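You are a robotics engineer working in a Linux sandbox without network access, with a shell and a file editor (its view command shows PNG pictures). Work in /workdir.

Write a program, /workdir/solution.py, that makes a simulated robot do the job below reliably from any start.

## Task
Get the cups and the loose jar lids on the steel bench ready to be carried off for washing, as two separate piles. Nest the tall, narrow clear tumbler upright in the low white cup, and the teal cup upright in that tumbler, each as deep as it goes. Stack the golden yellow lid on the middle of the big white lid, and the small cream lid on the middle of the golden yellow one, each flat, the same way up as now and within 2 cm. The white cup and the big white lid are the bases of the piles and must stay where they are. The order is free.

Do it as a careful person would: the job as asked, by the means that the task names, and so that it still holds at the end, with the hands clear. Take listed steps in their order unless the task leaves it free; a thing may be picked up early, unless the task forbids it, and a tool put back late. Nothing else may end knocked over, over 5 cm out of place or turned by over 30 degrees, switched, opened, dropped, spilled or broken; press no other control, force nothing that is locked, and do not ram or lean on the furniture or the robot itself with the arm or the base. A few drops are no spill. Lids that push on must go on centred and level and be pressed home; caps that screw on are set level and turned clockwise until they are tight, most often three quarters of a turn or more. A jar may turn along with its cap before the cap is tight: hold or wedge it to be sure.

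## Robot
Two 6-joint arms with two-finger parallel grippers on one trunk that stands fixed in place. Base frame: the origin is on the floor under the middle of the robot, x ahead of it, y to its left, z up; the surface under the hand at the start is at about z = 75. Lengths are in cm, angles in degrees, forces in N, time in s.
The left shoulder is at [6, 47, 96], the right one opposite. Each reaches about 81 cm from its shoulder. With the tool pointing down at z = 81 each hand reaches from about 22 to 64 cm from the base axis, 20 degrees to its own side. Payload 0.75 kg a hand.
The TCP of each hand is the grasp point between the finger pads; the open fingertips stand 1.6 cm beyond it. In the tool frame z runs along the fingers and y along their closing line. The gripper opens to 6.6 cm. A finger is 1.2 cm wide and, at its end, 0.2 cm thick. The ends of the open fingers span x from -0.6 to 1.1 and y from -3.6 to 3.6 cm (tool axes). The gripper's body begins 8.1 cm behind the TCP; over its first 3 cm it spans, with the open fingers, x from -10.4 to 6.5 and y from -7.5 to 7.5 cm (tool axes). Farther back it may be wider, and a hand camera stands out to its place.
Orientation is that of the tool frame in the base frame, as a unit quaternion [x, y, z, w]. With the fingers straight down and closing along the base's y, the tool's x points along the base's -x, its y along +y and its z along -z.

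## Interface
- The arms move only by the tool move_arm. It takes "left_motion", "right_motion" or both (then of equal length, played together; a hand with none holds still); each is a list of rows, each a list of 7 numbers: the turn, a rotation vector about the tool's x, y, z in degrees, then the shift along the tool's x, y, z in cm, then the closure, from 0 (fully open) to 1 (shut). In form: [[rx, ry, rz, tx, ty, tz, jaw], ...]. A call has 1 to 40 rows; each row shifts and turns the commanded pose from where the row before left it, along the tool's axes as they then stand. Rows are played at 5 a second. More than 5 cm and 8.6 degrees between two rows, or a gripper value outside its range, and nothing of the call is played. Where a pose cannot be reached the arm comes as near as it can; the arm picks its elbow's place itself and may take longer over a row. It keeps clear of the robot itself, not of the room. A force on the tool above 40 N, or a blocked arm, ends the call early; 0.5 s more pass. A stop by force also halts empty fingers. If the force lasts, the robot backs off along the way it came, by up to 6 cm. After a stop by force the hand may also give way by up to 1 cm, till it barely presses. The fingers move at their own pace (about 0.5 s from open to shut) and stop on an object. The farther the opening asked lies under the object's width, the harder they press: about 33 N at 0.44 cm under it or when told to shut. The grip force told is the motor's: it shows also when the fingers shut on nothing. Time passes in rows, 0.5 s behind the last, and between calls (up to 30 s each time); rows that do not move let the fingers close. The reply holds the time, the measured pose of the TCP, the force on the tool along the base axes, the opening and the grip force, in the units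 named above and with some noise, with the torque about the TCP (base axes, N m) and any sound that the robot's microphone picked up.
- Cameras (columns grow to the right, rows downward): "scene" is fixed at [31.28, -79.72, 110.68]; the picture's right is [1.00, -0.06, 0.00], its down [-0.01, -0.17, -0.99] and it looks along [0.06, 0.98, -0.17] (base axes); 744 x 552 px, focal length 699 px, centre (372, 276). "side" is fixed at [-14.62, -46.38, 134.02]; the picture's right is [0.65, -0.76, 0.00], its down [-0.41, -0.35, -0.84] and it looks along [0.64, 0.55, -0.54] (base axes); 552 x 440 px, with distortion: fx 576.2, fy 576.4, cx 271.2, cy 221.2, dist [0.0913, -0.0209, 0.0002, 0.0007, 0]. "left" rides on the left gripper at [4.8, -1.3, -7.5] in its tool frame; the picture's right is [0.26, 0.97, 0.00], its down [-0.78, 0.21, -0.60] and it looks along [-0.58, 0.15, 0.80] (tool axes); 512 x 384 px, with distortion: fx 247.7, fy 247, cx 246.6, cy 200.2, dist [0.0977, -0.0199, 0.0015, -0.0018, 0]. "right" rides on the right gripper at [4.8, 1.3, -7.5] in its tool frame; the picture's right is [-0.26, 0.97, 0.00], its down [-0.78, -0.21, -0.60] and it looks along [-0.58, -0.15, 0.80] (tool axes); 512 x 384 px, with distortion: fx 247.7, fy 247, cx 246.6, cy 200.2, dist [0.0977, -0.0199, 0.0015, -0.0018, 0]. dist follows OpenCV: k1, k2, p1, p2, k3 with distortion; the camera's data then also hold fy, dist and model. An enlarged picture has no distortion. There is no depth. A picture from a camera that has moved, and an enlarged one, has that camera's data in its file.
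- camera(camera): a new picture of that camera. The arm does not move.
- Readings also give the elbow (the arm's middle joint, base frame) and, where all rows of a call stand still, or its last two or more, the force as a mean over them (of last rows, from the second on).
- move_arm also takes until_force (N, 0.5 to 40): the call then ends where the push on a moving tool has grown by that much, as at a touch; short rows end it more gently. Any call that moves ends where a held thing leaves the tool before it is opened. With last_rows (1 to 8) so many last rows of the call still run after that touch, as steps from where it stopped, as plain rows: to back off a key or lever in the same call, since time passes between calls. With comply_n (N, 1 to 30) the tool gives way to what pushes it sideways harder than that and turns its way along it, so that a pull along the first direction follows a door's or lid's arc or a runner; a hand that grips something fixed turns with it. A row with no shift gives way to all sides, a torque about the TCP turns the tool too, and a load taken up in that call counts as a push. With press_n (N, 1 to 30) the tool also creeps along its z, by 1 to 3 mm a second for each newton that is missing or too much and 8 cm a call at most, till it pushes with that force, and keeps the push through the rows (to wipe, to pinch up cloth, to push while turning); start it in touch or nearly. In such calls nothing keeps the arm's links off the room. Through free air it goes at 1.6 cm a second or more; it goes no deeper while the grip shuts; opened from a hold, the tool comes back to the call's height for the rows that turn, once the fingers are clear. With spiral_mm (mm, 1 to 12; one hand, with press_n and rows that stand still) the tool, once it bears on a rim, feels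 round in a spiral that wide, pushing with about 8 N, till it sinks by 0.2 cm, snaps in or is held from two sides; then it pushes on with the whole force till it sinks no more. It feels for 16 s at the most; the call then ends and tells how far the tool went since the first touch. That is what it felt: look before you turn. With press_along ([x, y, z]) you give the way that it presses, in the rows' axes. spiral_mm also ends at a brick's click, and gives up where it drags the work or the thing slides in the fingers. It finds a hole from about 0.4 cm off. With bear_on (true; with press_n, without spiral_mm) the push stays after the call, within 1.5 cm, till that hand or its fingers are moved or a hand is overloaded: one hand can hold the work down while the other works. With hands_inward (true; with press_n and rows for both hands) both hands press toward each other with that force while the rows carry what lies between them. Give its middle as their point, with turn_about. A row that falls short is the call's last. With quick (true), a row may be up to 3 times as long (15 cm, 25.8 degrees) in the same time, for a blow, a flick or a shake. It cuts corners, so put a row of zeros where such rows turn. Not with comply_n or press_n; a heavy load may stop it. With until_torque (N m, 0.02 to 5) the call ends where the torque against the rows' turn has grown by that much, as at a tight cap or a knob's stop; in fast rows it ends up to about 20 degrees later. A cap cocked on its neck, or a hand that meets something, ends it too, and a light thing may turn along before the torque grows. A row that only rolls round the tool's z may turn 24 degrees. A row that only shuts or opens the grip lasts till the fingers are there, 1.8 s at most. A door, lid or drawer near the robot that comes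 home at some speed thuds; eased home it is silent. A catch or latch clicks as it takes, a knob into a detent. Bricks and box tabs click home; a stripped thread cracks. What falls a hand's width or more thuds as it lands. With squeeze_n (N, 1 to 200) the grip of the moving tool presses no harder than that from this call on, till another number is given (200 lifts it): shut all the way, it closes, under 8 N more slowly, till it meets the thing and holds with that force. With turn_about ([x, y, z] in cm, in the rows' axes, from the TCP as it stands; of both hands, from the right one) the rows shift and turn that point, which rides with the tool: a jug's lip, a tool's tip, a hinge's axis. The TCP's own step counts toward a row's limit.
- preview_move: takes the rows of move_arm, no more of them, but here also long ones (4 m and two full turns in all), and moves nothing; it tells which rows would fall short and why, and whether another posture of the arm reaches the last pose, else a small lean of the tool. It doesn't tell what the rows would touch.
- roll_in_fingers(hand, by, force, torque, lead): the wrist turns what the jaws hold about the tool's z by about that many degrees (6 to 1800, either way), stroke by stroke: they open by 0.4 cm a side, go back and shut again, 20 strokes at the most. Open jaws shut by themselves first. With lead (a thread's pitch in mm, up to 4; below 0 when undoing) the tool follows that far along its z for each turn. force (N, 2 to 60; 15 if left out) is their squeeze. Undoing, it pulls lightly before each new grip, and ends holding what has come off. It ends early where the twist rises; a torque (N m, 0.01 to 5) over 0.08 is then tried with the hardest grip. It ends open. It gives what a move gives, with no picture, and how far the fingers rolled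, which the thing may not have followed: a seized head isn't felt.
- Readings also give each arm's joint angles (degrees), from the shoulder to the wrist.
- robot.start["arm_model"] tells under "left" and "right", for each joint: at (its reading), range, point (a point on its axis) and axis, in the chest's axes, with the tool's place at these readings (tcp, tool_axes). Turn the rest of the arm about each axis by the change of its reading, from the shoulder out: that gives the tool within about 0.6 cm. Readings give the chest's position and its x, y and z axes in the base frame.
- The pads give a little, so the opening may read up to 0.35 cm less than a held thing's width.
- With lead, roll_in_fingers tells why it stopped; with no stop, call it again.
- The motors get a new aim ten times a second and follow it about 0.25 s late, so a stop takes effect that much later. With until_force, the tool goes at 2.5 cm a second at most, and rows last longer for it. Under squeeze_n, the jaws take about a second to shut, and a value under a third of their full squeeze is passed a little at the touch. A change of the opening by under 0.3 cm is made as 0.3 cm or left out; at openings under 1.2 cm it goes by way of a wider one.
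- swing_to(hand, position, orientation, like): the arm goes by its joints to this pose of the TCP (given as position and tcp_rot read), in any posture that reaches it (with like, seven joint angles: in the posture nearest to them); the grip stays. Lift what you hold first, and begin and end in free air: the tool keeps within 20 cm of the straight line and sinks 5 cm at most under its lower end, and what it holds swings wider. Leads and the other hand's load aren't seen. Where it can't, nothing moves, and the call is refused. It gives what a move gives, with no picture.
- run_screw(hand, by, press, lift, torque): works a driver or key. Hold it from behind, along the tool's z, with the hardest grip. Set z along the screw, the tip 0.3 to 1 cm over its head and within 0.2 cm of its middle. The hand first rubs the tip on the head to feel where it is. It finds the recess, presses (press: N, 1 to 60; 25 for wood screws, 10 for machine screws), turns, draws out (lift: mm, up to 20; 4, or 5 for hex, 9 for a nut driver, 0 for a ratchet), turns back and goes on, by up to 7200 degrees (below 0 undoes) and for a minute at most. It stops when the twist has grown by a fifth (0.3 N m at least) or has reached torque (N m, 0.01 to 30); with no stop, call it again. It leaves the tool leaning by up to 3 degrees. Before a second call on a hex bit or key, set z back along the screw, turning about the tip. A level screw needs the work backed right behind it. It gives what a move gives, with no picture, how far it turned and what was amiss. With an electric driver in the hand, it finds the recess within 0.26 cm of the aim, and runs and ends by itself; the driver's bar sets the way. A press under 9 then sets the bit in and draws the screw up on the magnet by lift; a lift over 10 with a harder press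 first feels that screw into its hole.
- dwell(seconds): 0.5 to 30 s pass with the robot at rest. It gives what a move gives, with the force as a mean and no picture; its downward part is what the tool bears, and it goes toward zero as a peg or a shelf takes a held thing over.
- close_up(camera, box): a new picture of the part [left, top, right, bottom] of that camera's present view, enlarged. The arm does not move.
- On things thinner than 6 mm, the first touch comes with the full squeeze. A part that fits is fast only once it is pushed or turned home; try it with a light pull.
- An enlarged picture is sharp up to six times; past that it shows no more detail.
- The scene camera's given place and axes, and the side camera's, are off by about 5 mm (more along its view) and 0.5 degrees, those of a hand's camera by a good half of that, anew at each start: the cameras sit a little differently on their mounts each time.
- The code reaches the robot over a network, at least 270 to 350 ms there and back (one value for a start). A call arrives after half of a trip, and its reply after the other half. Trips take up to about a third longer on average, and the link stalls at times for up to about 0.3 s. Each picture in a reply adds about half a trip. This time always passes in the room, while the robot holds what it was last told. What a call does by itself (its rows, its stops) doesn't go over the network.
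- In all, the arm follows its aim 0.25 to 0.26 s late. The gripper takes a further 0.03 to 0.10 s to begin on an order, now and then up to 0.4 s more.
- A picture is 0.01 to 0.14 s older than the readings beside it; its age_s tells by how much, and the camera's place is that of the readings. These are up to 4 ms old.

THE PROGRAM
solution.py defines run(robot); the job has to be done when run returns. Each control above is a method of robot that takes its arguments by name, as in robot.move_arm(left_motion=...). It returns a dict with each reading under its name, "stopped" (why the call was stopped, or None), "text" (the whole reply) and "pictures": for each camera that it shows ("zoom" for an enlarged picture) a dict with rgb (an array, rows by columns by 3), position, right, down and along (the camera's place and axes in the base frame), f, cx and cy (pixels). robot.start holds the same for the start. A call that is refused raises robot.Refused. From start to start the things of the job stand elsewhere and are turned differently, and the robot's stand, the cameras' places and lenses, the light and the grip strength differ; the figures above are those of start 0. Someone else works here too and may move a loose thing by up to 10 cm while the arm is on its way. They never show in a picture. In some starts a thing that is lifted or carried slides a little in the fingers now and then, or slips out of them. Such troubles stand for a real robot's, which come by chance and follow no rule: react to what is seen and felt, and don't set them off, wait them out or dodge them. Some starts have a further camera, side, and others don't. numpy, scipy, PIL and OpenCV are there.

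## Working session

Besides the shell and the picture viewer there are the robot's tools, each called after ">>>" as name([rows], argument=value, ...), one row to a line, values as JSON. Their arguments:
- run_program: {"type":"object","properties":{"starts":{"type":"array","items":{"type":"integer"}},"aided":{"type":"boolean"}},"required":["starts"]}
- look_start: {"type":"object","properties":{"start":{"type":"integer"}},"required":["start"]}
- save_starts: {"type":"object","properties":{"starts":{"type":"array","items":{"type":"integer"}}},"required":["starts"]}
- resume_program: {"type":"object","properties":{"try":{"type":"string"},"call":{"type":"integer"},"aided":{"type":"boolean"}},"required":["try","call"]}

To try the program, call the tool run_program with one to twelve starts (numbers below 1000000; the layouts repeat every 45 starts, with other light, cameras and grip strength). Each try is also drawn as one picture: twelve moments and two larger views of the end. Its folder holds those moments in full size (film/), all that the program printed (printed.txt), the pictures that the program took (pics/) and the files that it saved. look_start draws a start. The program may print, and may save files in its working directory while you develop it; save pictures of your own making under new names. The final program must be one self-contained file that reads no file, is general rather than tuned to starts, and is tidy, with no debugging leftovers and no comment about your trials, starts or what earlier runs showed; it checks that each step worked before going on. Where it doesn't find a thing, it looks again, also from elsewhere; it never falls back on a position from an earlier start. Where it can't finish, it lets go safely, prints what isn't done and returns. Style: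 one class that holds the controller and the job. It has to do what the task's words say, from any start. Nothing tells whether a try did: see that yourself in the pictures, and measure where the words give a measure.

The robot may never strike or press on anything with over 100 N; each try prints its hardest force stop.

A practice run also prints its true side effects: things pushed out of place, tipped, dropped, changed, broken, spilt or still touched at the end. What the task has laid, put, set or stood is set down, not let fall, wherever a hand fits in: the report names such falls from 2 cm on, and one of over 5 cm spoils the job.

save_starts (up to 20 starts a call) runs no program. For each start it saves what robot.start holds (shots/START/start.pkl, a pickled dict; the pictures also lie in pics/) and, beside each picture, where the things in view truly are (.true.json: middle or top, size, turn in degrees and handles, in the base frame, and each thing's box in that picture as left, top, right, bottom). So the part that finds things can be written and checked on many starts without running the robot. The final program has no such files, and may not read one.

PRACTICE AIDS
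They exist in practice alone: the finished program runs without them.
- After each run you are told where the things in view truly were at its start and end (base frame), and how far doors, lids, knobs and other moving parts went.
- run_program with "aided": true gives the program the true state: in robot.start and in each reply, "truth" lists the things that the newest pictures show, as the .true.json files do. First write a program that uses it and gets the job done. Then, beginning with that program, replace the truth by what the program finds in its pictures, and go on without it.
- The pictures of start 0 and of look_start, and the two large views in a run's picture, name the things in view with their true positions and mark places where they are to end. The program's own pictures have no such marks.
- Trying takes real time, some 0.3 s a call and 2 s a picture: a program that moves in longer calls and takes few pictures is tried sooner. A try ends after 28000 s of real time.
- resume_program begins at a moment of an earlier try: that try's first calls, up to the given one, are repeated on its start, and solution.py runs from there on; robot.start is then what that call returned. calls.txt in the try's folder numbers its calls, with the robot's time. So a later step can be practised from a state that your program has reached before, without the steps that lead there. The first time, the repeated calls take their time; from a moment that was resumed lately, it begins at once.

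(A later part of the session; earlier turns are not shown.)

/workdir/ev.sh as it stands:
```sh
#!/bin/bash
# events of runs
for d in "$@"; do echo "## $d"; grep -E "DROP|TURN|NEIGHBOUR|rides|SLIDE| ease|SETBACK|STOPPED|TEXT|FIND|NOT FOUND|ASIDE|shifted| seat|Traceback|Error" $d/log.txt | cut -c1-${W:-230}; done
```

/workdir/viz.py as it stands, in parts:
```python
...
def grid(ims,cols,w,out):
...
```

>>> run_program(starts=[180,183,186,189,192,195,198,201], aided=true)

```text
start 180: the program ran to its end; ended at 355 s after 204 calls; force stops 0; side effects: none; picture: runs/022_start180/film.png
truly, at the start (base frame, cm): tooth glass middle [50.1, -22.7, 80.3], turned -96.0 degrees; weighing cup middle [36.0, -15.4, 78.0], turned 20.0 degrees; rinsing cup middle [58.1, -7.3, 79.3], turned 14.0 degrees; day cream lid middle [44.0, 0.0, 75.6], turned 90.0 degrees; night cream lid middle [32.0, 2.0, 75.6], turned 90.0 degrees; eye balm lid middle [40.0, 10.0, 75.6], turned 90.0 degrees; shoe polisher switch middle [48.5, 23.0, 85.0], slid to 0.0 (shut 0.0, open 2.2); polishing brush middle [58.0, 4.3, 87.0], turned to -0.0 degrees (shut 0.0, open 360.0); shoe polisher middle [58.0, 19.0, 85.0], turned -90.0 degrees
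truly, at the end (base frame, cm): tooth glass middle [36.0, -15.7, 80.7], turned -105.0 degrees; weighing cup middle [35.9, -15.6, 78.0], turned 20.0 degrees; rinsing cup middle [35.9, -15.7, 82.9], turned 2.0 degrees; day cream lid middle [32.0, 2.3, 76.9], turned 89.0 degrees; night cream lid middle [31.8, 2.7, 75.6], turned 89.0 degrees; eye balm lid middle [32.1, 2.1, 78.2], turned 88.0 degrees; shoe polisher switch middle [48.5, 23.0, 85.0], slid to 0.0 (shut 0.0, open 2.2); shoe polisher middle [58.0, 19.0, 85.0], turned -90.0 degrees; left ankle boot middle [32.0, 52.0, 84.3], turned 90.0 degrees; shoe dryer middle [48.5, -42.0, 87.5], turned -90.0 degrees; polishing brush middle [58.0, 4.3, 87.0], turned to -0.0 degrees (shut 0.0, open 360.0)
truly, parts that move: shoe polisher switch slides from 0 (shut) to 22 (open) mm: 0 at the start, 0 to 0 on the way, 0 at the end; polishing brush turns from 0 (shut) to 360 (open) degrees: -0 at the start, -0 to -0 on the way, -0 at the end; shoe dryer start button slides from 0 (shut) to 3 (open) mm: -0 at the start, -0 to -0 on the way, -0 at the end

start 183: the program ran to its end; ended at 340 s after 185 calls; force stops 0; side effects: none; picture: runs/022_start183/film.png
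truly, at the start (base frame, cm): tooth glass middle [51.8, -20.0, 80.3], turned -91.0 degrees; weighing cup middle [30.3, -17.3, 78.0], turned -22.0 degrees; rinsing cup middle [44.2, -10.6, 79.3], turned 171.0 degrees; day cream lid middle [44.0, 0.0, 75.6], turned 90.0 degrees; night cream lid middle [32.0, 2.0, 75.6], turned 90.0 degrees; eye balm lid middle [40.0, 10.0, 75.6], turned 90.0 degrees; shoe polisher switch middle [48.5, 23.0, 85.0], slid to 0.0 (shut 0.0, open 2.2); polishing brush middle [58.0, 4.3, 87.0], turned to -0.0 degrees (shut 0.0, open 360.0); shoe polisher middle [58.0, 19.0, 85.0], turned -90.0 degrees; shoe dryer middle [48.5, -42.0, 87.5], turned -90.0 degrees
truly, at the end (base frame, cm): tooth glass middle [30.2, -17.4, 80.7], turned -94.0 degrees; weighing cup middle [30.3, -17.3, 78.0], turned -22.0 degrees; rinsing cup middle [30.2, -17.5, 82.9], turned -170.0 degrees; day cream lid middle [31.9, 1.9, 76.9], turned 90.0 degrees; night cream lid middle [32.0, 2.0, 75.6], turned 90.0 degrees; eye balm lid middle [32.0, 1.9, 78.2], turned 90.0 degrees; shoe polisher switch middle [48.5, 23.0, 85.0], slid to 0.0 (shut 0.0, open 2.2); shoe polisher middle [58.0, 19.0, 85.0], turned -90.0 degrees; left ankle boot middle [32.0, 52.0, 84.3], turned 90.0 degrees; shoe dryer middle [48.5, -42.0, 87.5], turned -90.0 degrees; polishing brush middle [58.0, 4.3, 87.0], turned to -0.0 degrees (shut 0.0, open 360.0)
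truly, parts that move: shoe polisher switch slides from 0 (shut) to 22 (open) mm: 0 at the start, 0 to 0 on the way, 0 at the end; polishing brush turns from 0 (shut) to 360 (open) degrees: -0 at the start, -0 to -0 on the way, -0 at the end; dehumidifier switch slides from 0 (shut) to 20 (open) mm: 0 at the start, 0 to 0 on the way, 0 at the end

start 186: the program ran to its end; ended at 298 s after 162 calls; force stops 0; side effects: none; picture: runs/022_start186/film.png
truly, at the start (base frame, cm): tooth glass middle [51.2, -21.8, 80.3], turned 35.0 degrees; weighing cup middle [33.8, -16.2, 78.0], turned -5.0 degrees; rinsing cup middle [47.6, -12.4, 79.3], turned -1.0 degrees; day cream lid middle [44.0, 0.0, 75.6], turned 90.0 degrees; night cream lid middle [32.0, 2.0, 75.6], turned 90.0 degrees; eye balm lid middle [40.0, 10.0, 75.6], turned 90.0 degrees; shoe polisher switch middle [48.5, 23.0, 85.0], slid to 0.0 (shut 0.0, open 2.2); polishing brush middle [58.0, 4.3, 87.0], turned to -0.0 degrees (shut 0.0, open 360.0); shoe polisher middle [58.0, 19.0, 85.0], turned -90.0 degrees; shoe dryer middle [48.5, -42.0, 87.5], turned -90.0 degrees
truly, at the end (base frame, cm): tooth glass middle [33.8, -16.1, 80.7], turned 36.0 degrees; weighing cup middle [33.8, -16.2, 78.0], turned -5.0 degrees; rinsing cup middle [33.8, -16.1, 83.0], turned 3.0 degrees; day cream lid middle [31.9, 2.2, 76.9], turned 90.0 degrees; night cream lid middle [31.9, 2.4, 75.6], turned 90.0 degrees; eye balm lid middle [31.8, 2.4, 78.2], turned 89.0 degrees; shoe polisher switch middle [48.5, 23.0, 85.0], slid to 0.0 (shut 0.0, open 2.2); shoe polisher middle [58.0, 19.0, 85.0], turned -90.0 degrees; left ankle boot middle [32.0, 52.0, 84.3], turned 90.0 degrees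; shoe dryer middle [48.5, -42.0, 87.5], turned -90.0 degrees; shoe dryer start button middle [59.7, -52.0, 89.0], slid to -0.0 (shut 0.0, open 0.3); polishing brush middle [58.0, 4.3, 87.0], turned to -0.0 degrees (shut 0.0, open 360.0)
truly, parts that move: shoe polisher switch slides from 0 (shut) to 22 (open) mm: 0 at the start, 0 to 0 on the way, 0 at the end; polishing brush turns from 0 (shut) to 360 (open) degrees: -0 at the start, -0 to -0 on the way, -0 at the end; shoe dryer start button slides from 0 (shut) to 3 (open) mm: -0 at the start, -0 to -0 on the way, -0 at the end

start 189: the program ran to its end; ended at 294 s after 165 calls; force stops 0; side effects: none; picture: runs/022_start189/film.png
truly, at the start (base frame, cm): tooth glass middle [60.5, -21.0, 80.3], turned -93.0 degrees; weighing cup middle [31.7, -18.1, 78.0], turned 37.0 degrees; rinsing cup middle [49.9, -18.1, 79.3], turned 79.0 degrees; day cream lid middle [49.0, -5.0, 75.6], turned 90.0 degrees; night cream lid middle [37.0, -3.0, 75.6], turned 90.0 degrees; eye balm lid middle [45.0, 5.0, 75.6], turned 90.0 degrees; shoe polisher switch middle [53.5, 18.0, 85.0], slid to 0.0 (shut 0.0, open 2.2); polishing brush middle [63.0, -0.7, 87.0], turned to -0.0 degrees (shut 0.0, open 360.0); shoe polisher middle [63.0, 14.0, 85.0], turned -90.0 degrees
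truly, at the end (base frame, cm): tooth glass middle [31.7, -18.1, 80.7], turned -88.0 degrees; weighing cup middle [31.7, -18.1, 78.0], turned 37.0 degrees; rinsing cup middle [31.7, -18.1, 83.0], turned 87.0 degrees; day cream lid middle [37.1, -2.7, 76.9], turned 89.0 degrees; night cream lid middle [37.2, -2.6, 75.6], turned 90.0 degrees; eye balm lid middle [37.1, -2.7, 78.2], turned 120.0 degrees; shoe polisher switch middle [53.5, 18.0, 85.0], slid to 0.0 (shut 0.0, open 2.2); left ankle boot middle [37.0, 47.0, 84.3], turned 90.0 degrees; shoe polisher middle [63.0, 14.0, 85.0], turned -90.0 degrees; shoe dryer middle [53.5, -47.0, 87.5], turned -90.0 degrees
truly, parts that move: shoe polisher switch slides from 0 (shut) to 22 (open) mm: 0 at the start, 0 to 0 on the way, 0 at the end; polishing brush turns from 0 (shut) to 360 (open) degrees: -0 at the start, -0 to -0 on the way, -0 at the end; dehumidifier switch slides from 0 (shut) to 20 (open) mm: 0 at the start, 0 to 0 on the way, 0 at the end

start 192: the program ran to its end; ended at 272 s after 143 calls; force stops 0; side effects: none; picture: runs/022_start192/film.png
truly, at the start (base frame, cm): tooth glass middle [50.0, -14.5, 80.3], turned -122.0 degrees; weighing cup middle [34.4, -11.0, 78.0], turned 51.0 degrees; rinsing cup middle [63.8, -16.6, 79.3], turned 10.0 degrees; day cream lid middle [54.0, 0.0, 75.6], turned 90.0 degrees; night cream lid middle [42.0, 2.0, 75.6], turned 90.0 degrees; eye balm lid middle [50.0, 10.0, 75.6], turned 90.0 degrees; shoe polisher switch middle [58.5, 23.0, 85.0], slid to 0.0 (shut 0.0, open 2.2); polishing brush middle [68.0, 4.3, 87.0], turned to -0.0 degrees (shut 0.0, open 360.0); shoe polisher middle [68.0, 19.0, 85.0], turned -90.0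 degrees
truly, at the end (base frame, cm): tooth glass middle [34.5, -11.1, 80.7], turned -116.0 degrees; weighing cup middle [34.4, -11.0, 78.0], turned 51.0 degrees; rinsing cup middle [34.5, -11.1, 83.0], turned 22.0 degrees; day cream lid middle [42.1, 2.0, 76.9], turned 90.0 degrees; night cream lid middle [42.0, 2.0, 75.6], turned 90.0 degrees; eye balm lid middle [42.2, 2.1, 78.2], turned 74.0 degrees; shoe polisher switch middle [58.5, 23.0, 85.0], slid to 0.0 (shut 0.0, open 2.2); left ankle boot middle [42.0, 52.0, 84.3], turned 90.0 degrees; dehumidifier switch middle [61.5, 55.0, 108.0], slid to 0.0 (shut 0.0, open 2.0)
truly, parts that move: shoe polisher switch slides from 0 (shut) to 22 (open) mm: 0 at the start, 0 to 0 on the way, 0 at the end; polishing brush turns from 0 (shut) to 360 (open) degrees: -0 at the start, -0 to -0 on the way, -0 at the end; shoe dryer start button slides from 0 (shut) to 3 (open) mm: -0 at the start, -0 to -0 on the way, -0 at the end; dehumidifier switch slides from 0 (shut) to 20 (open) mm: 0 at the start, 0 to 0 on the way, 0 at the end

start 195: the program ran to its end; ended at 1103 s after 390 calls; force stops 0; side effects: weigh cup was pushed out of place; picture: runs/022_start195/film.png
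truly, at the start (base frame, cm): tooth glass middle [43.5, -19.9, 80.3], turned 8.0 degrees; weighing cup middle [30.7, -8.0, 78.0], turned -93.0 degrees; rinsing cup middle [53.8, -22.2, 79.3], turned -101.0 degrees; day cream lid middle [44.0, 0.0, 75.6], turned 90.0 degrees; night cream lid middle [32.0, 2.0, 75.6], turned 90.0 degrees; eye balm lid middle [40.0, 10.0, 75.6], turned 90.0 degrees; polishing brush middle [58.0, 4.3, 87.0], turned to -0.0 degrees (shut 0.0, open 360.0); shoe polisher switch middle [48.5, 23.0, 85.0], slid to 0.0 (shut 0.0, open 2.2); shoe dryer middle [48.5, -42.0, 87.5], turned -90.0 degrees; shoe polisher middle [58.0, 19.0, 85.0], turned -90.0 degrees; shoe dryer start button middle [59.7, -52.0, 89.0], slid to -0.0 (shut 0.0, open 0.3)
truly, at the end (base frame, cm): tooth glass middle [28.8, -23.7, 80.7], turned 1.0 degrees; weighing cup middle [28.6, -23.5, 78.0], turned -73.0 degrees; rinsing cup middle [28.8, -23.7, 82.9], turned 113.0 degrees; day cream lid middle [31.6, -7.7, 75.6], turned 104.0 degrees; night cream lid middle [32.0, 2.0, 75.6], turned 90.0 degrees; eye balm lid middle [40.0, 10.0, 75.6], turned 90.0 degrees; shoe polisher switch middle [48.5, 23.0, 85.0], slid to 0.0 (shut 0.0, open 2.2); shoe polisher middle [58.0, 19.0, 85.0], turned -90.0 degrees; shoe dryer middle [48.5, -42.0, 87.5], turned -90.0 degrees; polishing brush middle [58.0, 4.3, 87.0], turned to -0.0 degrees (shut 0.0, open 360.0); shoe dryer start button middle [59.7, -52.0, 89.0], slid to -0.0 (shut 0.0, open 0.3); left ankle boot middle [32.0, 52.0, 84.3], turned 90.0 degrees; dehumidifier switch middle [51.5, 55.0, 108.0], slid to 0.0 (shut 0.0, open 2.0)
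truly, parts that move: polishing brush turns from 0 (shut) to 360 (open) degrees: -0 at the start, -0 to -0 on the way, -0 at the end; shoe polisher switch slides from 0 (shut) to 22 (open) mm: 0 at the start, 0 to 0 on the way, 0 at the end; shoe dryer start button slides from 0 (shut) to 3 (open) mm: -0 at the start, -0 to -0 on the way, -0 at the end; dehumidifier switch slides from 0 (shut) to 20 (open) mm: 0 at the start, 0 to 0 on the way, 0 at the end
Setback: the golden lid is not seen where it should be.
Setback: the golden lid is not seen where it should be.
Setback: the golden lid is not seen where it should be.
Setback: the golden lid is not seen where it should be.
Setback: the golden lid is not seen where it should be.
Setback: the golden lid is not seen where it should be.
Setback: the golden lid is not seen where it should be.
Setback: the right hand did not get where it was sent.
Setback: dev drop.
Not done: the golden lid is not seen in its place with the white lid.
Not done: the cream lid is not seen in its place with the golden lid.

start 198: the program ran to its end; ended at 346 s after 194 calls; force stops 0; side effects: none; picture: runs/022_start198/film.png
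truly, at the start (base frame, cm): tooth glass middle [56.9, -20.4, 80.3], turned -47.0 degrees; weighing cup middle [36.7, -12.1, 78.0], turned 169.0 degrees; rinsing cup middle [43.4, -22.9, 79.3], turned -7.0 degrees; day cream lid middle [44.0, 0.0, 75.6], turned 90.0 degrees; night cream lid middle [32.0, 2.0, 75.6], turned 90.0 degrees; eye balm lid middle [40.0, 10.0, 75.6], turned 90.0 degrees; shoe polisher switch middle [48.5, 23.0, 85.0], slid to 0.0 (shut 0.0, open 2.2); polishing brush middle [58.0, 4.3, 87.0], turned to -0.0 degrees (shut 0.0, open 360.0); shoe polisher middle [58.0, 19.0, 85.0], turned -90.0 degrees
truly, at the end (base frame, cm): tooth glass middle [36.8, -12.2, 80.7], turned -40.0 degrees; weighing cup middle [36.7, -12.1, 78.0], turned 169.0 degrees; rinsing cup middle [36.8, -12.2, 83.0], turned -5.0 degrees; day cream lid middle [32.0, 1.9, 76.9], turned 91.0 degrees; night cream lid middle [32.0, 2.0, 75.6], turned 90.0 degrees; eye balm lid middle [32.0, 1.9, 78.2], turned 75.0 degrees; shoe polisher switch middle [48.5, 23.0, 85.0], slid to 0.0 (shut 0.0, open 2.2); left ankle boot middle [32.0, 52.0, 84.3], turned 90.0 degrees; shoe polisher middle [58.0, 19.0, 85.0], turned -90.0 degrees; dehumidifier switch middle [51.5, 55.0, 108.0], slid to 0.0 (shut 0.0, open 2.0); shoe dryer middle [48.5, -42.0, 87.5], turned -90.0 degrees; shoe dryer start button middle [59.7, -52.0, 89.0], slid to -0.0 (shut 0.0, open 0.3); polishing brush middle [58.0, 4.3, 87.0], turned to -0.0 degrees (shut 0.0, open 360.0)
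truly, parts that move: shoe polisher switch slides from 0 (shut) to 22 (open) mm: 0 at the start, 0 to 0 on the way, 0 at the end; polishing brush turns from 0 (shut) to 360 (open) degrees: -0 at the start, -0 to -0 on the way, -0 at the end; dehumidifier switch slides from 0 (shut) to 20 (open) mm: 0 at the start, 0 to 0 on the way, 0 at the end; shoe dryer start button slides from 0 (shut) to 3 (open) mm: -0 at the start, -0 to -0 on the way, -0 at the end
Setback: a move was stopped: stopped in row 7 (right hand): the held thing left the tool; the commanded pose is now the measured one.

start 201: the program ran to its end; ended at 473 s after 225 calls; force stops 0; side effects: none; picture: runs/022_start201/film.png
truly, at the start (base frame, cm): tooth glass middle [49.6, -26.4, 80.3], turned 120.0 degrees; weighing cup middle [25.1, -20.4, 78.0], turned 22.0 degrees; rinsing cup middle [60.1, -9.5, 79.3], turned -151.0 degrees; day cream lid middle [44.0, -5.0, 75.6], turned 90.0 degrees; night cream lid middle [32.0, -3.0, 75.6], turned 90.0 degrees; eye balm lid middle [40.0, 5.0, 75.6], turned 90.0 degrees; shoe polisher switch middle [48.5, 18.0, 85.0], slid to 0.0 (shut 0.0, open 2.2); polishing brush middle [58.0, -0.7, 87.0], turned to -0.0 degrees (shut 0.0, open 360.0); shoe polisher middle [58.0, 14.0, 85.0], turned -90.0 degrees; shoe dryer middle [48.5, -47.0, 87.5], turned -90.0 degrees
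truly, at the end (base frame, cm): tooth glass middle [25.1, -20.3, 80.7], turned 125.0 degrees; weighing cup middle [25.1, -20.4, 78.0], turned 22.0 degrees; rinsing cup middle [25.1, -20.3, 83.0], turned 83.0 degrees; day cream lid middle [32.0, -3.0, 76.9], turned 88.0 degrees; night cream lid middle [32.0, -3.0, 75.6], turned 90.0 degrees; eye balm lid middle [32.1, -3.0, 78.2], turned 89.0 degrees; shoe polisher switch middle [48.5, 18.0, 85.0], slid to 0.0 (shut 0.0, open 2.2); shoe polisher middle [58.0, 14.0, 85.0], turned -90.0 degrees; left ankle boot middle [32.0, 47.0, 84.3], turned 90.0 degrees; dehumidifier switch middle [51.5, 50.0, 108.0], slid to 0.0 (shut 0.0, open 2.0); shoe dryer middle [48.5, -47.0, 87.5], turned -90.0 degrees; polishing brush middle [58.0, -0.7, 87.0], turned to -0.0 degrees (shut 0.0, open 360.0)
truly, parts that move: shoe polisher switch slides from 0 (shut) to 22 (open) mm: 0 at the start, 0 to 0 on the way, 0 at the end; polishing brush turns from 0 (shut) to 360 (open) degrees: -0 at the start, -0 to -0 on the way, -0 at the end; dehumidifier switch slides from 0 (shut) to 20 (open) mm: 0 at the start, 0 to 0 on the way, 0 at the end; shoe dryer start button slides from 0 (shut) to 3 (open) mm: -0 at the start, -0 to -0 on the way, -0 at the end
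Setback: dev drop.
```

```bash
cd /workdir && W=200 ./ev.sh runs/022* | cut -c1-200; sed -n '/== survey/,$p' runs/022_start195/log.txt | head -70 | cut -c1-260
```

```text
## runs/022_start180
 57   118   shifted white lid [-0.15  0.65] True
110   209 DROP lay -5.22 [ 46. -20.  75.] 20
170   295  seat 1.21
178   308  ease True [ 0.05 -0.13  0.02]
191   329  seat -0.08
## runs/022_start183
137   257 DROP lay -5.35 [ 46. -17.  75.] 30
149   277  seat 1.19
159   293  ease True [-0.02 -0.04 -0.02]
173   317  seat 0.00
## runs/022_start186
105   204 DROP lay -5.24 [46. -2. 75.] -30
150   275  seat -0.06
## runs/022_start189
141   255 DROP lay -5.42 [ 52. -20.  75.] 80
153   274  seat 0.06
## runs/022_start192
 90   178 DROP lay -0.79 [ 49. -17.  75.] -60
133   250  seat -0.02
## runs/022_start195
 52   184 NOT FOUND white cup
 52   184 FIND white cup None {'name': 'weighing cup', 'centre': [30.7, -8.0, 78.0], 'size': [9.0, 8.6, 6.0], 'yaw': -93.0, 'tilt': 0, 'foot_top_z': [75.0, 81.0]}
 71   224 SLIDE golden lid [-0.38 -0.29 -0.38 -0.26 -0.38 -0.38 -0.36 -0.25 -0.41 -0.39]
 71   224 SETBACK the golden lid is not seen where it should be 
 84   282 NOT FOUND white cup
 84   282 FIND white cup None {'name': 'weighing cup', 'centre': [29.4, -8.3, 78.0], 'size': [9.0, 8.6, 6.0], 'yaw': -80.0, 'tilt': 0, 'foot_top_z': [75.0, 81.0]}
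 87   282 SLIDE golden lid [-0.13 -0.01 -0.16 -0.03 -0.14 -0.15 -0.25 -0.11 -0.18 -0.22]
 91   291 SLIDE golden lid [-0.08 -0.1  -0.09  0.05 -0.11 -0.27 -0.32  0.01 -0.23 -0.28]
 91   291 SETBACK the golden lid is not seen where it should be 
104   345 NOT FOUND white cup
104   345 FIND white cup None {'name': 'weighing cup', 'centre': [29.4, -8.4, 78.0], 'size': [9.0, 8.6, 6.0], 'yaw': -80.0, 'tilt': 0, 'foot_top_z': [75.0, 81.0]}
107   345 SLIDE golden lid [-0.12 -0.08 -0.14 -0.04 -0.15 -0.17 -0.22 -0.1  -0.19 -0.18]
111   357 SLIDE golden lid [-0.06 -0.09 -0.07  0.03 -0.08 -0.27 -0.31  0.02 -0.26 -0.3 ]
111   357 SETBACK the golden lid is not seen where it should be 
124   412 NOT FOUND white cup
124   412 FIND white cup None {'name': 'weighing cup', 'centre': [29.4, -8.4, 78.0], 'size': [9.0, 8.6, 6.0], 'yaw': -80.0, 'tilt': 0, 'foot_top_z': [75.0, 81.0]}
127   412 SLIDE golden lid [-0.13 -0.11 -0.14 -0.02 -0.15 -0.17 -0.24 -0.13 -0.21 -0.22]
131   422 SLIDE golden lid [-0.09 -0.09 -0.09  0.03 -0.08 -0.28 -0.32 -0.02 -0.27 -0.29]
131   422 SETBACK the golden lid is not seen where it should be 
144   475 NOT FOUND white cup
144   475 FIND white cup None {'name': 'weighing cup', 'centre': [29.4, -8.4, 78.0], 'size': [9.0, 8.6, 6.0], 'yaw': -80.0, 'tilt': 0, 'foot_top_z': [75.0, 81.0]}
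147   475 SLIDE golden lid [-0.12 -0.13 -0.13 -0.13 -0.12 -0.14 -0.24 -0.16 -0.27 -0.34]
151   485 SLIDE golden lid [-0.1  -0.07 -0.09  0.04 -0.09 -0.28 -0.19  0.   -0.27 -0.29]
151   485 SETBACK the golden lid is not seen where it should be 
164   542 NOT FOUND white cup
164   542 FIND white cup None {'name': 'weighing cup', 'centre': [29.4, -8.4, 78.0], 'size': [9.0, 8.6, 6.0], 'yaw': -80.0, 'tilt': 0, 'foot_top_z': [75.0, 81.0]}
167   542 SLIDE golden lid [-0.12 -0.12 -0.12 -0.04 -0.14 -0.18 -0.24 -0.24 -0.27 -0.27]
171   552 SLIDE golden lid [-0.34 -0.23 -0.35 -0.22 -0.35 -0.35 -0.35 -0.25 -0.35 -0.32]
171   552 SETBACK the golden lid is not seen where it should be 
184   605 NOT FOUND white cup
184   605 FIND white cup None {'name': 'weighing cup', 'centre': [29.4, -8.4, 78.0], 'size': [9.0, 8.6, 6.0], 'yaw': -80.0, 'tilt': 0, 'foot_top_z': [75.0, 81.0]}
187   605 SLIDE golden lid [-0.11 -0.12 -0.13  0.   -0.13 -0.13 -0.25 -0.23 -0.26 -0.29]
191   616 SLIDE golden lid [-0.08  0.03 -0.08  0.06 -0.07 -0.29 -0.21 -0.04 -0.29 -0.3 ]
191   616 SETBACK the golden lid is not seen where it should be 
204   671 NOT FOUND white cup
204   671 FIND white cup None {'name': 'weighing cup', 'centre': [29.4, -8.4, 78.0], 'size': [9.0, 8.6, 6.0], 'yaw': -80.0, 'tilt': 0, 'foot_top_z': [75.0, 81.0]}
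207   671 SLIDE golden lid [-0.1  -0.11 -0.13 -0.14 -0.1  -0.15 -0.23 -0.19 -0.22 -0.22]
207   671 ASIDE golden lid [31. -8. 75.] 2.17
211   688 SLIDE golden lid [-0.07 -0.06  0.47 -0.08 -0.07 -0.11 -0.13 -0.13  0.28 -0.39]
212   694 SETBACK the right hand did not get where it was sent 
225   744 NOT FOUND white cup
225   744 FIND white cup None {'name': 'weighing cup', 'centre': [28.7, -17.0, 78.0], 'size': [9.0, 8.6, 6.0], 'yaw': -84.0, 'tilt': 0, 'foot_top_z': [75.0, 81.0]}
228   744 SLIDE golden lid [-0.08 -0.08 -0.12 -0.13 -0.11 -0.11 -0.15 -0.14 -0.19 -0.19]
228   744 ASIDE golden lid [31. -8. 75.] 2.57
232   756 SLIDE golden lid [-0.05 -0.07 -0.07 -0.08 -0.08 -0.09 -0.1  -0.12 -0.16 -0.42]
245   785 FIND white cup [ 28.36 -22.57  75.59] {'name': 'weighing cup', 'centre': [28.6, -23.5, 78.0], 'size': [9.0, 8.6, 6.0], 'yaw': -73.0, 'tilt': 0, 'foot_top_z': [75.0, 81.0]}
268   826   shifted white cup [-0.   -0.63] True
307   876 DROP lay 1.81 [ 40. -14.  75.] -20
312   900 SETBACK dev drop 
315   906 TEXT ['right hand out of reach, approached as far as the arm can: row 3 (row 3: joint 5 at its end (1 is at the shoulder); short by 1.0 cm and 1.0 degrees)']
319   907 FIND teal cup [ 44.   -16.15  77.79] {'name': 'rinsing cup', 'centre': [47.8, -17.8, 78.0], 'size': [6.6, 6.3, 8.5], 'yaw': -110.0, 'tilt': 88, 'foot_top_z': [73.7, 82.2]}
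322   907 TURN (array([ 43.  , -17.  ,  77.69]), array([-0.52,  0.85,  0.03]))
341   982 FIND teal cup [ 43.18 -16.9   77.7 ] {'name': 'rinsing cup', 'centre': [41.0, -12.9, 78.0], 'size': [6.6, 6.3, 8.5], 'yaw': 40.0, 'tilt': 88, 'foot_top_z': [73.7, 82.2]}
376  1077  seat -0.08
## runs/022_start198
 99   194   shifted cream lid [ 0.03 -0.61] False
106   204 DROP lay -5.22 [ 52. -20.  75.] 70
107   210 STOPPED [('clear tumbler', array([ 54.82, -14.54,  81.96]))] None stopped in row 7 (right hand): the held thing left the tool; the commanded pose is now the measured one
107   210 SETBACK a move was stopped: stopped in row 7 (right hand): the held thing left the tool; the commanded pose is now the measured one 
115   218 FIND clear tumbler [ 51.74 -17.1   75.07] {'name': 'tooth glass', 'centre': [51.3, -16.6, 80.3], 'size': [7.2, 6.8, 10.5], 'yaw': -44.0, 'tilt': 0, 'foot_top_z': [75.0, 85.5]}
119   218   shifted teal cup [-0.37 -0.46] False
125   237   shifted teal cup [-0.43 -0.31] False
130   243   shifted teal cup [-0.44 -0.32] False
137   253   shifted teal cup [-0.43 -0.32] False
142   261   shifted teal cup [-0.42 -0.32] False
151   277   shifted teal cup [-0.46 -0.33] False
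157   289   shifted teal cup [-0.48 -0.33] True
182   324  seat -0.04
188   332   shifted cream lid [-0.07 -0.52] False
## runs/022_start201
137   253 DROP lay 0.83 [ 46. -14.  75.] -60
143   278 SETBACK dev drop 
151   285 FIND teal cup [ 45.32 -14.69  77.8 ] {'name': 'rinsing cup', 'centre': [47.9, -18.4, 78.0], 'size': [6.6, 6.3, 8.5], 'yaw': -160.0, 'tilt': 88, 'foot_top_z': [73.7, 82.2]}
155   285 TURN (array([ 46.  , -14.  ,  77.69]), array([-0.53, -0.85,  0.04]))
176   354 FIND teal cup [ 45.86 -13.97  77.86] {'name': 'rinsing cup', 'centre': [44.3, -17.6, 78.0], 'size': [6.6, 6.3, 8.5], 'yaw': 141.0, 'tilt': 88, 'foot_top_z': [73.7, 82.2]}
213   452  seat 0.06
 52   184  == survey teal cu err[ 0.1  -0.55 -0.05] tilt 0.1/0 z75.0 yaw -101.0 | golden  err[ 0.27 -0.37  0.02] tilt 0.0/0 z75.0 yaw 90.0 | white l err[ 0.26 -0.22  0.02] tilt 0.0/0 z75.0 yaw 90.0 | cream l err[ 0.33 -0.28  0.03] tilt 0.0/0 z75.0 yaw 90.0 | c
 52   184 fixtures [58.3 18.7 85. ] [ 57.  -43.   94.5] [[58.0, 19.0, 85.0], [48.5, -42.0, 87.5]] cpu 111.31
 52   184 scene [0. 0. 0. 0. 0. 0.] [ 0.34 -0.1  -0.17] [-0.34 -0.43 -0.15]
 52   184 right [ 0.68  0.02  0.38 -3.25  0.52 -4.3 ] [-0.04  0.01 -0.09] [-0.52  0.07  0.06]
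 52   184 left [-1.8   0.2  -0.2   3.91 -1.78 -1.85] [-0.04 -0.14 -0.2 ] [-0.11  0.12  0.01]
 52   184 TAKE golden lid right 2.76 20.61 35.01 [0.51 0.   1.97]
 52   184  travel left [ 28.   30.7 107. ] 6.00
 53   198   drive left 15 [ 0.08  0.09 -0.26] [ 0.08 -0.04  0.04] [1.7, 1.0, -0.6] 6.59
 53   198  travel right [40.92 -1.63 85.  ] 6.00
 54   206   drive right 39 [-0.11 -0.1  -0.17] [-0.07 -0.01  0.01] [2.4, 3.2, -1.9] 6.59
 57   206   follow teal cup scene:0.73/1.00
 57   206   follow golden lid scene:0.85/1.00 right:0.83/1.00 left:0.87/1.00
 57   206   follow white lid scene:0.68/1.00
 57   206   follow cream lid scene:0.71/0.75
 57   206   follow clear tumbler scene:0.75/0.41
 57   206  == look golden  err[ 0.23 -0.35  0.03] tilt 0.0/0 z75.0 yaw 90.0
 57   206   there {}
 58   211   drive right 7 [-0.05  0.06 -0.02] [-0.04  0.02  0.06] [-2.2, -4.5, -1.1] 6.59
 61   211   follow teal cup scene:0.80/0.55
 61   211   follow golden lid scene:0.80/0.93 right:0.87/1.00 left:0.86/0.78
 61   211   follow white lid scene:0.70/1.00
 61   211   follow cream lid scene:0.70/0.75
 61   211   follow clear tumbler
 61   211  == look golden  err[ 0.22 -0.36  0.03] tilt 0.0/0 z75.0 yaw 90.0
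 61   211   there {'clear tumbler': None}
 62   215   drive right 7 [-0.11  0.09  0.04] [-0.02  0.01  0.07] [-5.7, -7.8, -0.8] 6.59
 63   217  grip right 1.00 5.40 28.80 [2.3, 4.6, -0.8]
 64   219   drive right 6 [ 0.07 -0.   -0.21] [ 0.01 -0.02  0.06] [5.7, 9.7, -3.8] 5.40
 67   219   follow teal cup scene:0.81/0.51
 67   219   follow white lid scene:0.70/1.00
 67   219   follow cream lid scene:0.70/0.75
 67   219   follow clear tumbler
 67   219   follow golden lid scene:0.78/0.71 right:0.82/0.91 left:0.87/0.50
 67   219  == look golden  err[ 0.24 -0.37  0.02] tilt 1.3/1 z76.6 yaw 90.0 rel36 -3 w5.4 grip[ 0.6  -0.13  1.86]
 67   219   there {'clear tumbler': None}
 67   219 PUT golden lid 3.00 0.00
 68   224   drive right 13 [-0.01  0.07  0.09] [-0.01 -0.02  0.12] [-0.5, -0.2, -0.8] 5.40
 71   224   follow teal cup scene:0.74/1.00
 71   224   follow white lid scene:0.58/0.84 right:0.71/0.69 left:0.58/0.77
 71   224   follow cream lid scene:0.72/0.76 right:0.37/0.87!
 71   224   follow clear tumbler scene:0.75/1.00
 71   224   follow golden lid scene:0.67/0.81! right:0.85/0.85! left:0.75/0.57!
 71   224 SLIDE golden lid [-0.38 -0.29 -0.38 -0.26 -0.38 -0.38 -0.36 -0.25 -0.41 -0.39]
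 71   224  == look golden  err[ 0.12 -0.15  0.13] tilt 0.2/0 z77.6 yaw 90.0 rel36 -2 w5.4 grip[ 0.6  -0.13  1.86] | white l err[ 0.22 -0.17  0.03] tilt 0.1/0 z75.0 yaw 90.0
 71   224   there {'golden lid': False}
 71   224 SETBACK the golden lid is not seen where it should be 
 72   230   drive right 4 [0.01 0.06 0.07] [-0.01 -0.04  0.1 ] [0.4, 3.7, -1.9] 5.40
 75   230   hypothesis white cup [62.69  4.15 74.54] [ 0.18 -0.03  0.98] 0.06 1
 75   230  travel left [ 30.   7. 102.] 6.00
 76   243   drive left 34 [-0.06  0.13 -0.21] [ 0.05 -0.07  0.11] [-4.6, 8.2, -6.7] 6.59
 77   243  travel left [ 28.  25. 107.] 6.00
 78   249   drive left 22 [ 0.06 -0.04  0.31] [ 0.07 -0.11  0.18] [2.0, -2.2, 0.8] 6.59
 78   249   hypothesis white cup [62.69  4.15 74.54] [ 0.18 -0.03  0.98] 0.06 1
 78   249  travel left [ 40.  13. 105.] 6.00
 79   257   drive left 15 [-0.02  0.    0.03] [ 0.05 -0.1   0.08] [-9.2, 7.2, -8.9] 6.59
 80   257  travel left [ 28.  25. 107.] 6.00
 81   262   drive left 16 [0.04 0.01 0.22] [ 0.06 -0.1   0.08] [5.8, -1.5, 6.7] 6.59
 81   262   hypothesis white cup [62.69  4.15 74.54] [ 0.18 -0.03  0.98] 0.06 1
 81   262  travel left [ 26.   0. 106.] 3.91
 82   272   drive left 30 [-0.14  0.02 -0.13] [ 0.04 -0.1   0.01] [-4.6, 14.6, -10.1] 6.59
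 83   272  travel left [ 28.  25. 107.] 5.77
 84   282   drive left 39 [ 0.1  -0.02 -0.05] [ 0.09 -0.1   0.05] [3.4, 0.4, 0.3] 6.59
 84   282   hypothesis white cup [62.69  4.15 74.54] [ 0.18 -0.03  0.98] 0.06 1
 84   282 NOT FOUND white cup
 84   282 FIND white cup None {'name': 'weighing cup', 'centre': [29.4, -8.3, 78.0], 'size': [9.0, 8.6, 6.0], 'yaw': -80.0, 'tilt': 0, 'foot_top_z': [75.0, 81.0]}
 87   282   follow teal cup scene:0.74/1.00 left:0.71/0.57
 87   282   follow white lid scene:0.60/0.84 right:0.67/0.60
 87   282   follow cream lid scene:0.72/0.78 right:0.40/0.83! left:0.85/0.68
 87   282   follow clear tumbler scene:0.76/1.00
 87   282   follow golden lid scene:0.65/0.81! right:0.86/0.85! left:0.72/0.50
```

View /workdir/runs/022_start195/film.png

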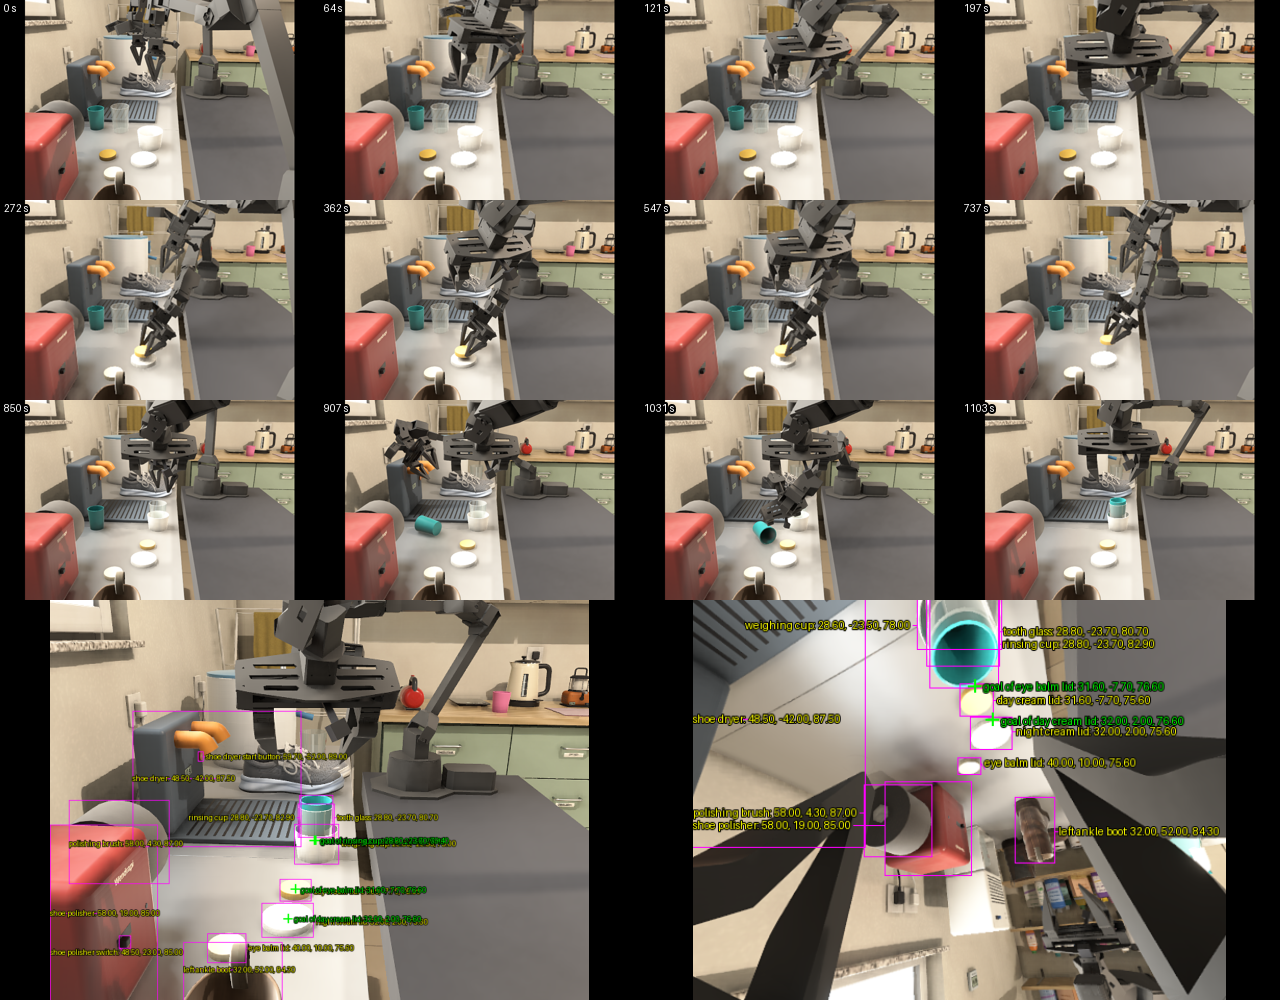

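```bash
cd /workdir && sed -n 1,60p runs/022_start195/log.txt | grep hypoth | cut -c1-120 | head -30; python3 - <<'E'
import glob,cv2,viz
fs=sorted(glob.glob('runs/022_start195/pics/*.png'))
print([f.split('/')[-1][:-4] for f in fs[:36]])
viz.grid([(cv2.imread(f),f.split('/')[-1]) for f in fs[:12]],4,480,'view/a.jpg')
E
```

```text
 19    32   hypothesis teal cup [ 54.36 -25.3   75.  ] [0. 0. 1.] 1.03 5
 19    32   hypothesis teal cup [ 51.33 -21.54  75.  ] [0. 0. 1.] 1.01 5
 19    32   hypothesis golden lid [44.95 -1.43 75.  ] [0. 0. 1.] 3.55 9
 19    32   hypothesis golden lid [46.01 -1.53 75.  ] [0. 0. 1.] 3.55 9
 19    32   hypothesis white cup [ 46.37 -33.39  75.  ] [0. 0. 1.] -0.17 1
 19    32   hypothesis white cup [ 45.32 -27.    75.  ] [0. 0. 1.] -0.28 2
 19    32   hypothesis white cup [ 47.58 -21.55  75.  ] [0. 0. 1.] -0.46 1
 19    32   hypothesis white lid [32.36  1.86 75.  ] [0. 0. 1.] 0.91 4
 19    32   hypothesis white lid [ 51.45 -16.85  75.  ] [0. 0. 1.] -0.83 1
 19    32   hypothesis cream lid [40.51  9.7  75.  ] [0. 0. 1.] 1.92 7
 19    32   hypothesis cream lid [ 43.45 -20.52  75.  ] [0. 0. 1.] 0.20 4
 19    32   hypothesis clear tumbler [ 43.74 -20.52  75.  ] [0. 0. 1.] 1.07 6
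 31    80   hypothesis white cup [ 46.31 -33.05  75.  ] [0. 0. 1.] -0.38 1
 31    80   hypothesis white cup [ 45.09 -26.59  75.  ] [0. 0. 1.] -0.77 1
 34    80   hypothesis white cup [30.82 -6.68 75.8 ] [-0.02  0.01  1.  ] 0.13 1
 34    80   hypothesis white cup [ 48.55 -19.38  73.38] [0.02 0.03 1.  ] 0.06 1
 40   121   hypothesis white cup [ 48.86 -20.23  74.42] [ 0.   -0.01  1.  ] 0.10 2
 40   121   hypothesis white cup [30.82 -6.68 75.8 ] [-0.02  0.01  1.  ] 0.19 2
 40   121   hypothesis white cup [ 48.55 -19.38  73.38] [0.02 0.03 1.  ] 0.07 2
 40   121   hypothesis white cup [30.73 -8.   75.49] [-0. -0.  1.] 0.19 2
 46   144   hypothesis white cup [ 48.86 -20.23  74.42] [ 0.   -0.01  1.  ] -0.07 2
 46   144   hypothesis white cup [ 48.55 -19.38  73.38] [0.02 0.03 1.  ] -0.13 2
 46   144   hypothesis white cup [30.98 -7.82 75.47] [-0. -0.  1.] 0.16 2
 46   144   hypothesis white cup [ 45.65 -18.11  73.17] [-0.04 -0.01  1.  ] -0.50 1
['000_left', '000_right', '000_scene', '000_side', '006_scene', '007_right', '008_left', '010_right', '013_right', '015_right', '018_left', '021_left', '023_left', '026_right', '028_right', '031_right', '033_left', '036_left', '038_left', '039_scene', '040_right', '041_left', '044_right', '048_left', '053_right', '057_left', '061_right', '065_left', '071_zoom', '072_zoom', '073_zoom', '076_zoom', '077_zoom', '078_zoom', '082_zoom', '083_zoom']
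```

View /workdir/view/a.jpg

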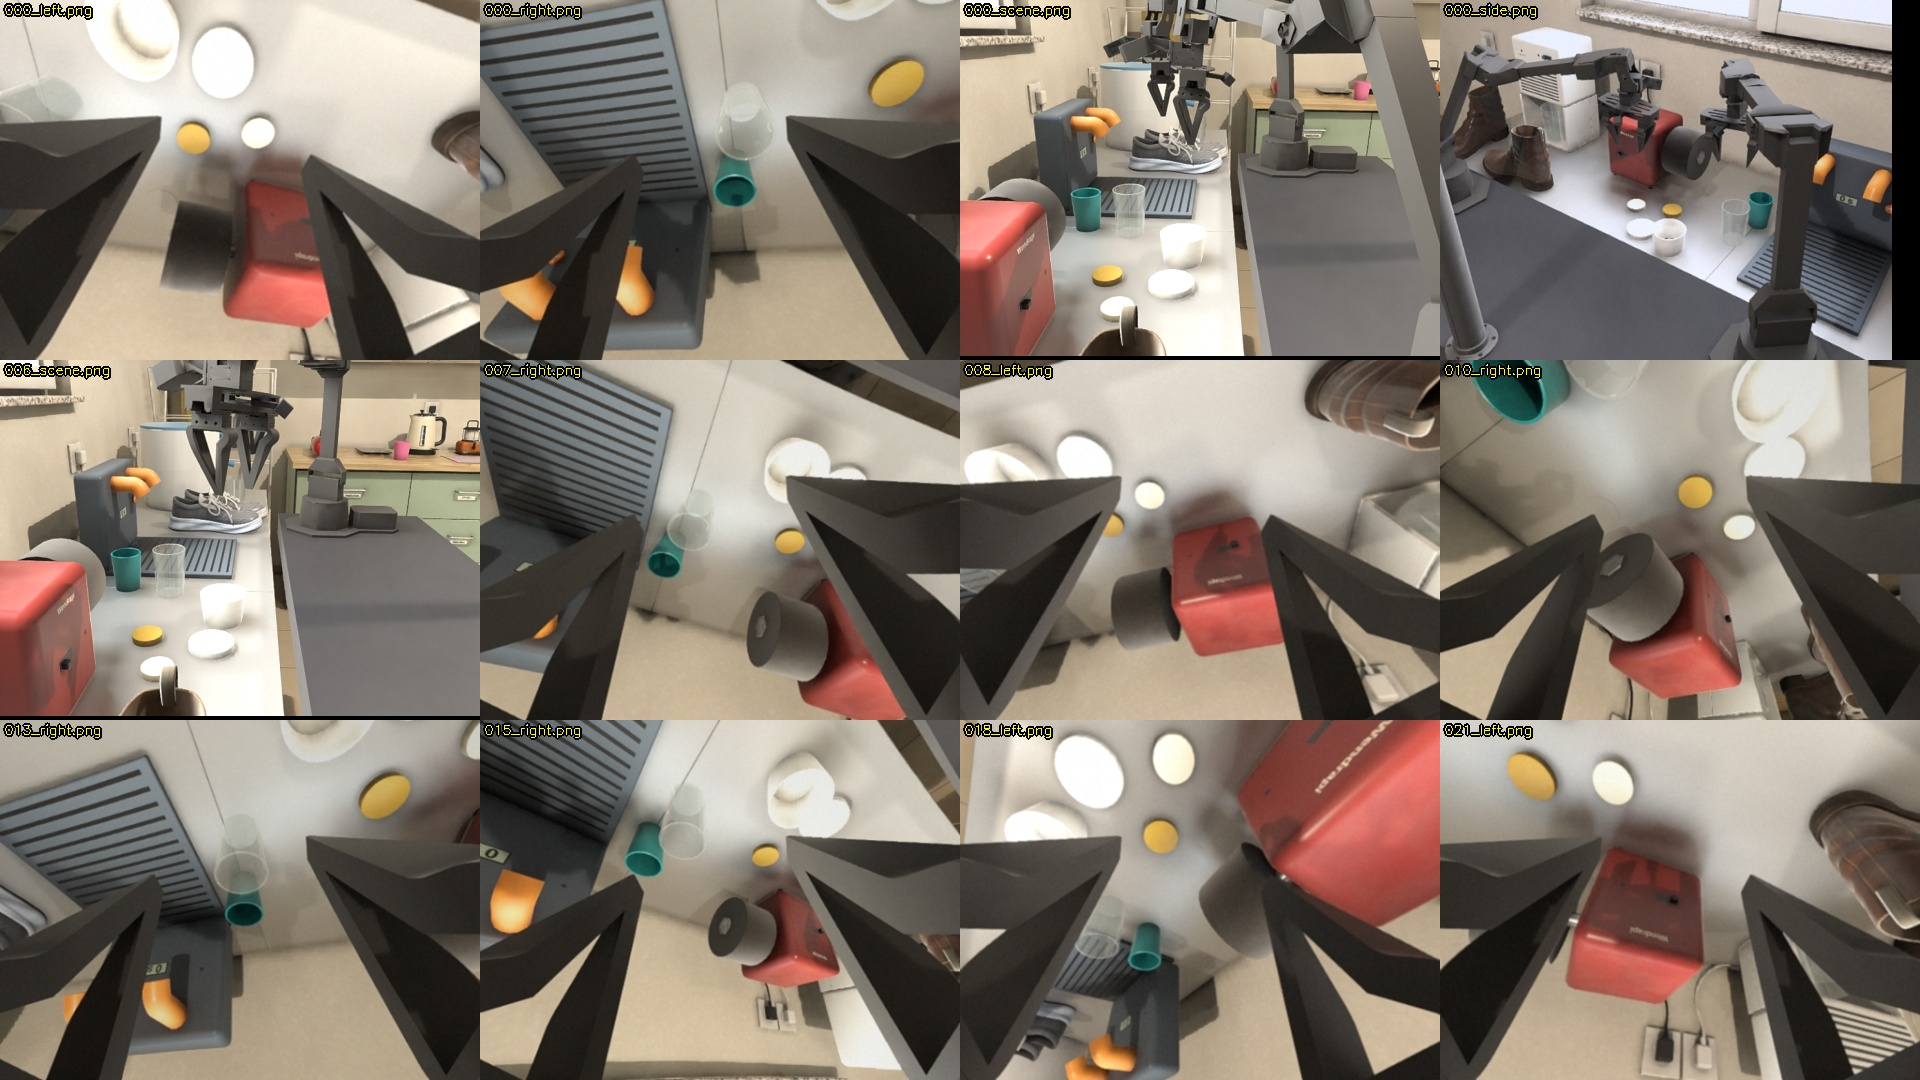

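>>> save_starts(starts=[195,225,226,227,228,229,230,231,232,233,234,235,236,237,238,239,240,241,242,243])

```text
shots/195: start.pkl, pics/000_scene.true.json, pics/000_right.true.json, pics/000_left.true.json, pics/000_side.true.json
shots/225: start.pkl, pics/000_scene.true.json, pics/000_right.true.json, pics/000_left.true.json, pics/000_side.true.json
shots/226: start.pkl, pics/000_scene.true.json, pics/000_right.true.json, pics/000_left.true.json, pics/000_side.true.json
shots/227: start.pkl, pics/000_scene.true.json, pics/000_right.true.json, pics/000_left.true.json, pics/000_side.true.json
shots/228: start.pkl, pics/000_scene.true.json, pics/000_right.true.json, pics/000_left.true.json, pics/000_side.true.json
shots/229: start.pkl, pics/000_scene.true.json, pics/000_right.true.json, pics/000_left.true.json, pics/000_side.true.json
shots/230: start.pkl, pics/000_scene.true.json, pics/000_right.true.json, pics/000_left.true.json, pics/000_side.true.json
shots/231: start.pkl, pics/000_scene.true.json, pics/000_right.true.json, pics/000_left.true.json, pics/000_side.true.json
shots/232: start.pkl, pics/000_scene.true.json, pics/000_right.true.json, pics/000_left.true.json, pics/000_side.true.json
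shots/233: start.pkl, pics/000_scene.true.json, pics/000_right.true.json, pics/000_left.true.json, pics/000_side.true.json
shots/234: start.pkl, pics/000_scene.true.json, pics/000_right.true.json, pics/000_left.true.json, pics/000_side.true.json
shots/235: start.pkl, pics/000_scene.true.json, pics/000_right.true.json, pics/000_left.true.json, pics/000_side.true.json
shots/236: start.pkl, pics/000_scene.true.json, pics/000_right.true.json, pics/000_left.true.json, pics/000_side.true.json
shots/237: start.pkl, pics/000_scene.true.json, pics/000_right.true.json, pics/000_left.true.json, pics/000_side.true.json
shots/238: start.pkl, pics/000_scene.true.json, pics/000_right.true.json, pics/000_left.true.json, pics/000_side.true.json
shots/239: start.pkl, pics/000_scene.true.json, pics/000_right.true.json, pics/000_left.true.json, pics/000_side.true.json
shots/240: start.pkl, pics/000_scene.true.json, pics/000_right.true.json, pics/000_left.true.json, pics/000_side.true.json
shots/241: start.pkl, pics/000_scene.true.json, pics/000_right.true.json, pics/000_left.true.json, pics/000_side.true.json
shots/242: start.pkl, pics/000_scene.true.json, pics/000_right.true.json, pics/000_left.true.json, pics/000_side.true.json
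shots/243: start.pkl, pics/000_scene.true.json, pics/000_right.true.json, pics/000_left.true.json, pics/000_side.true.json
```

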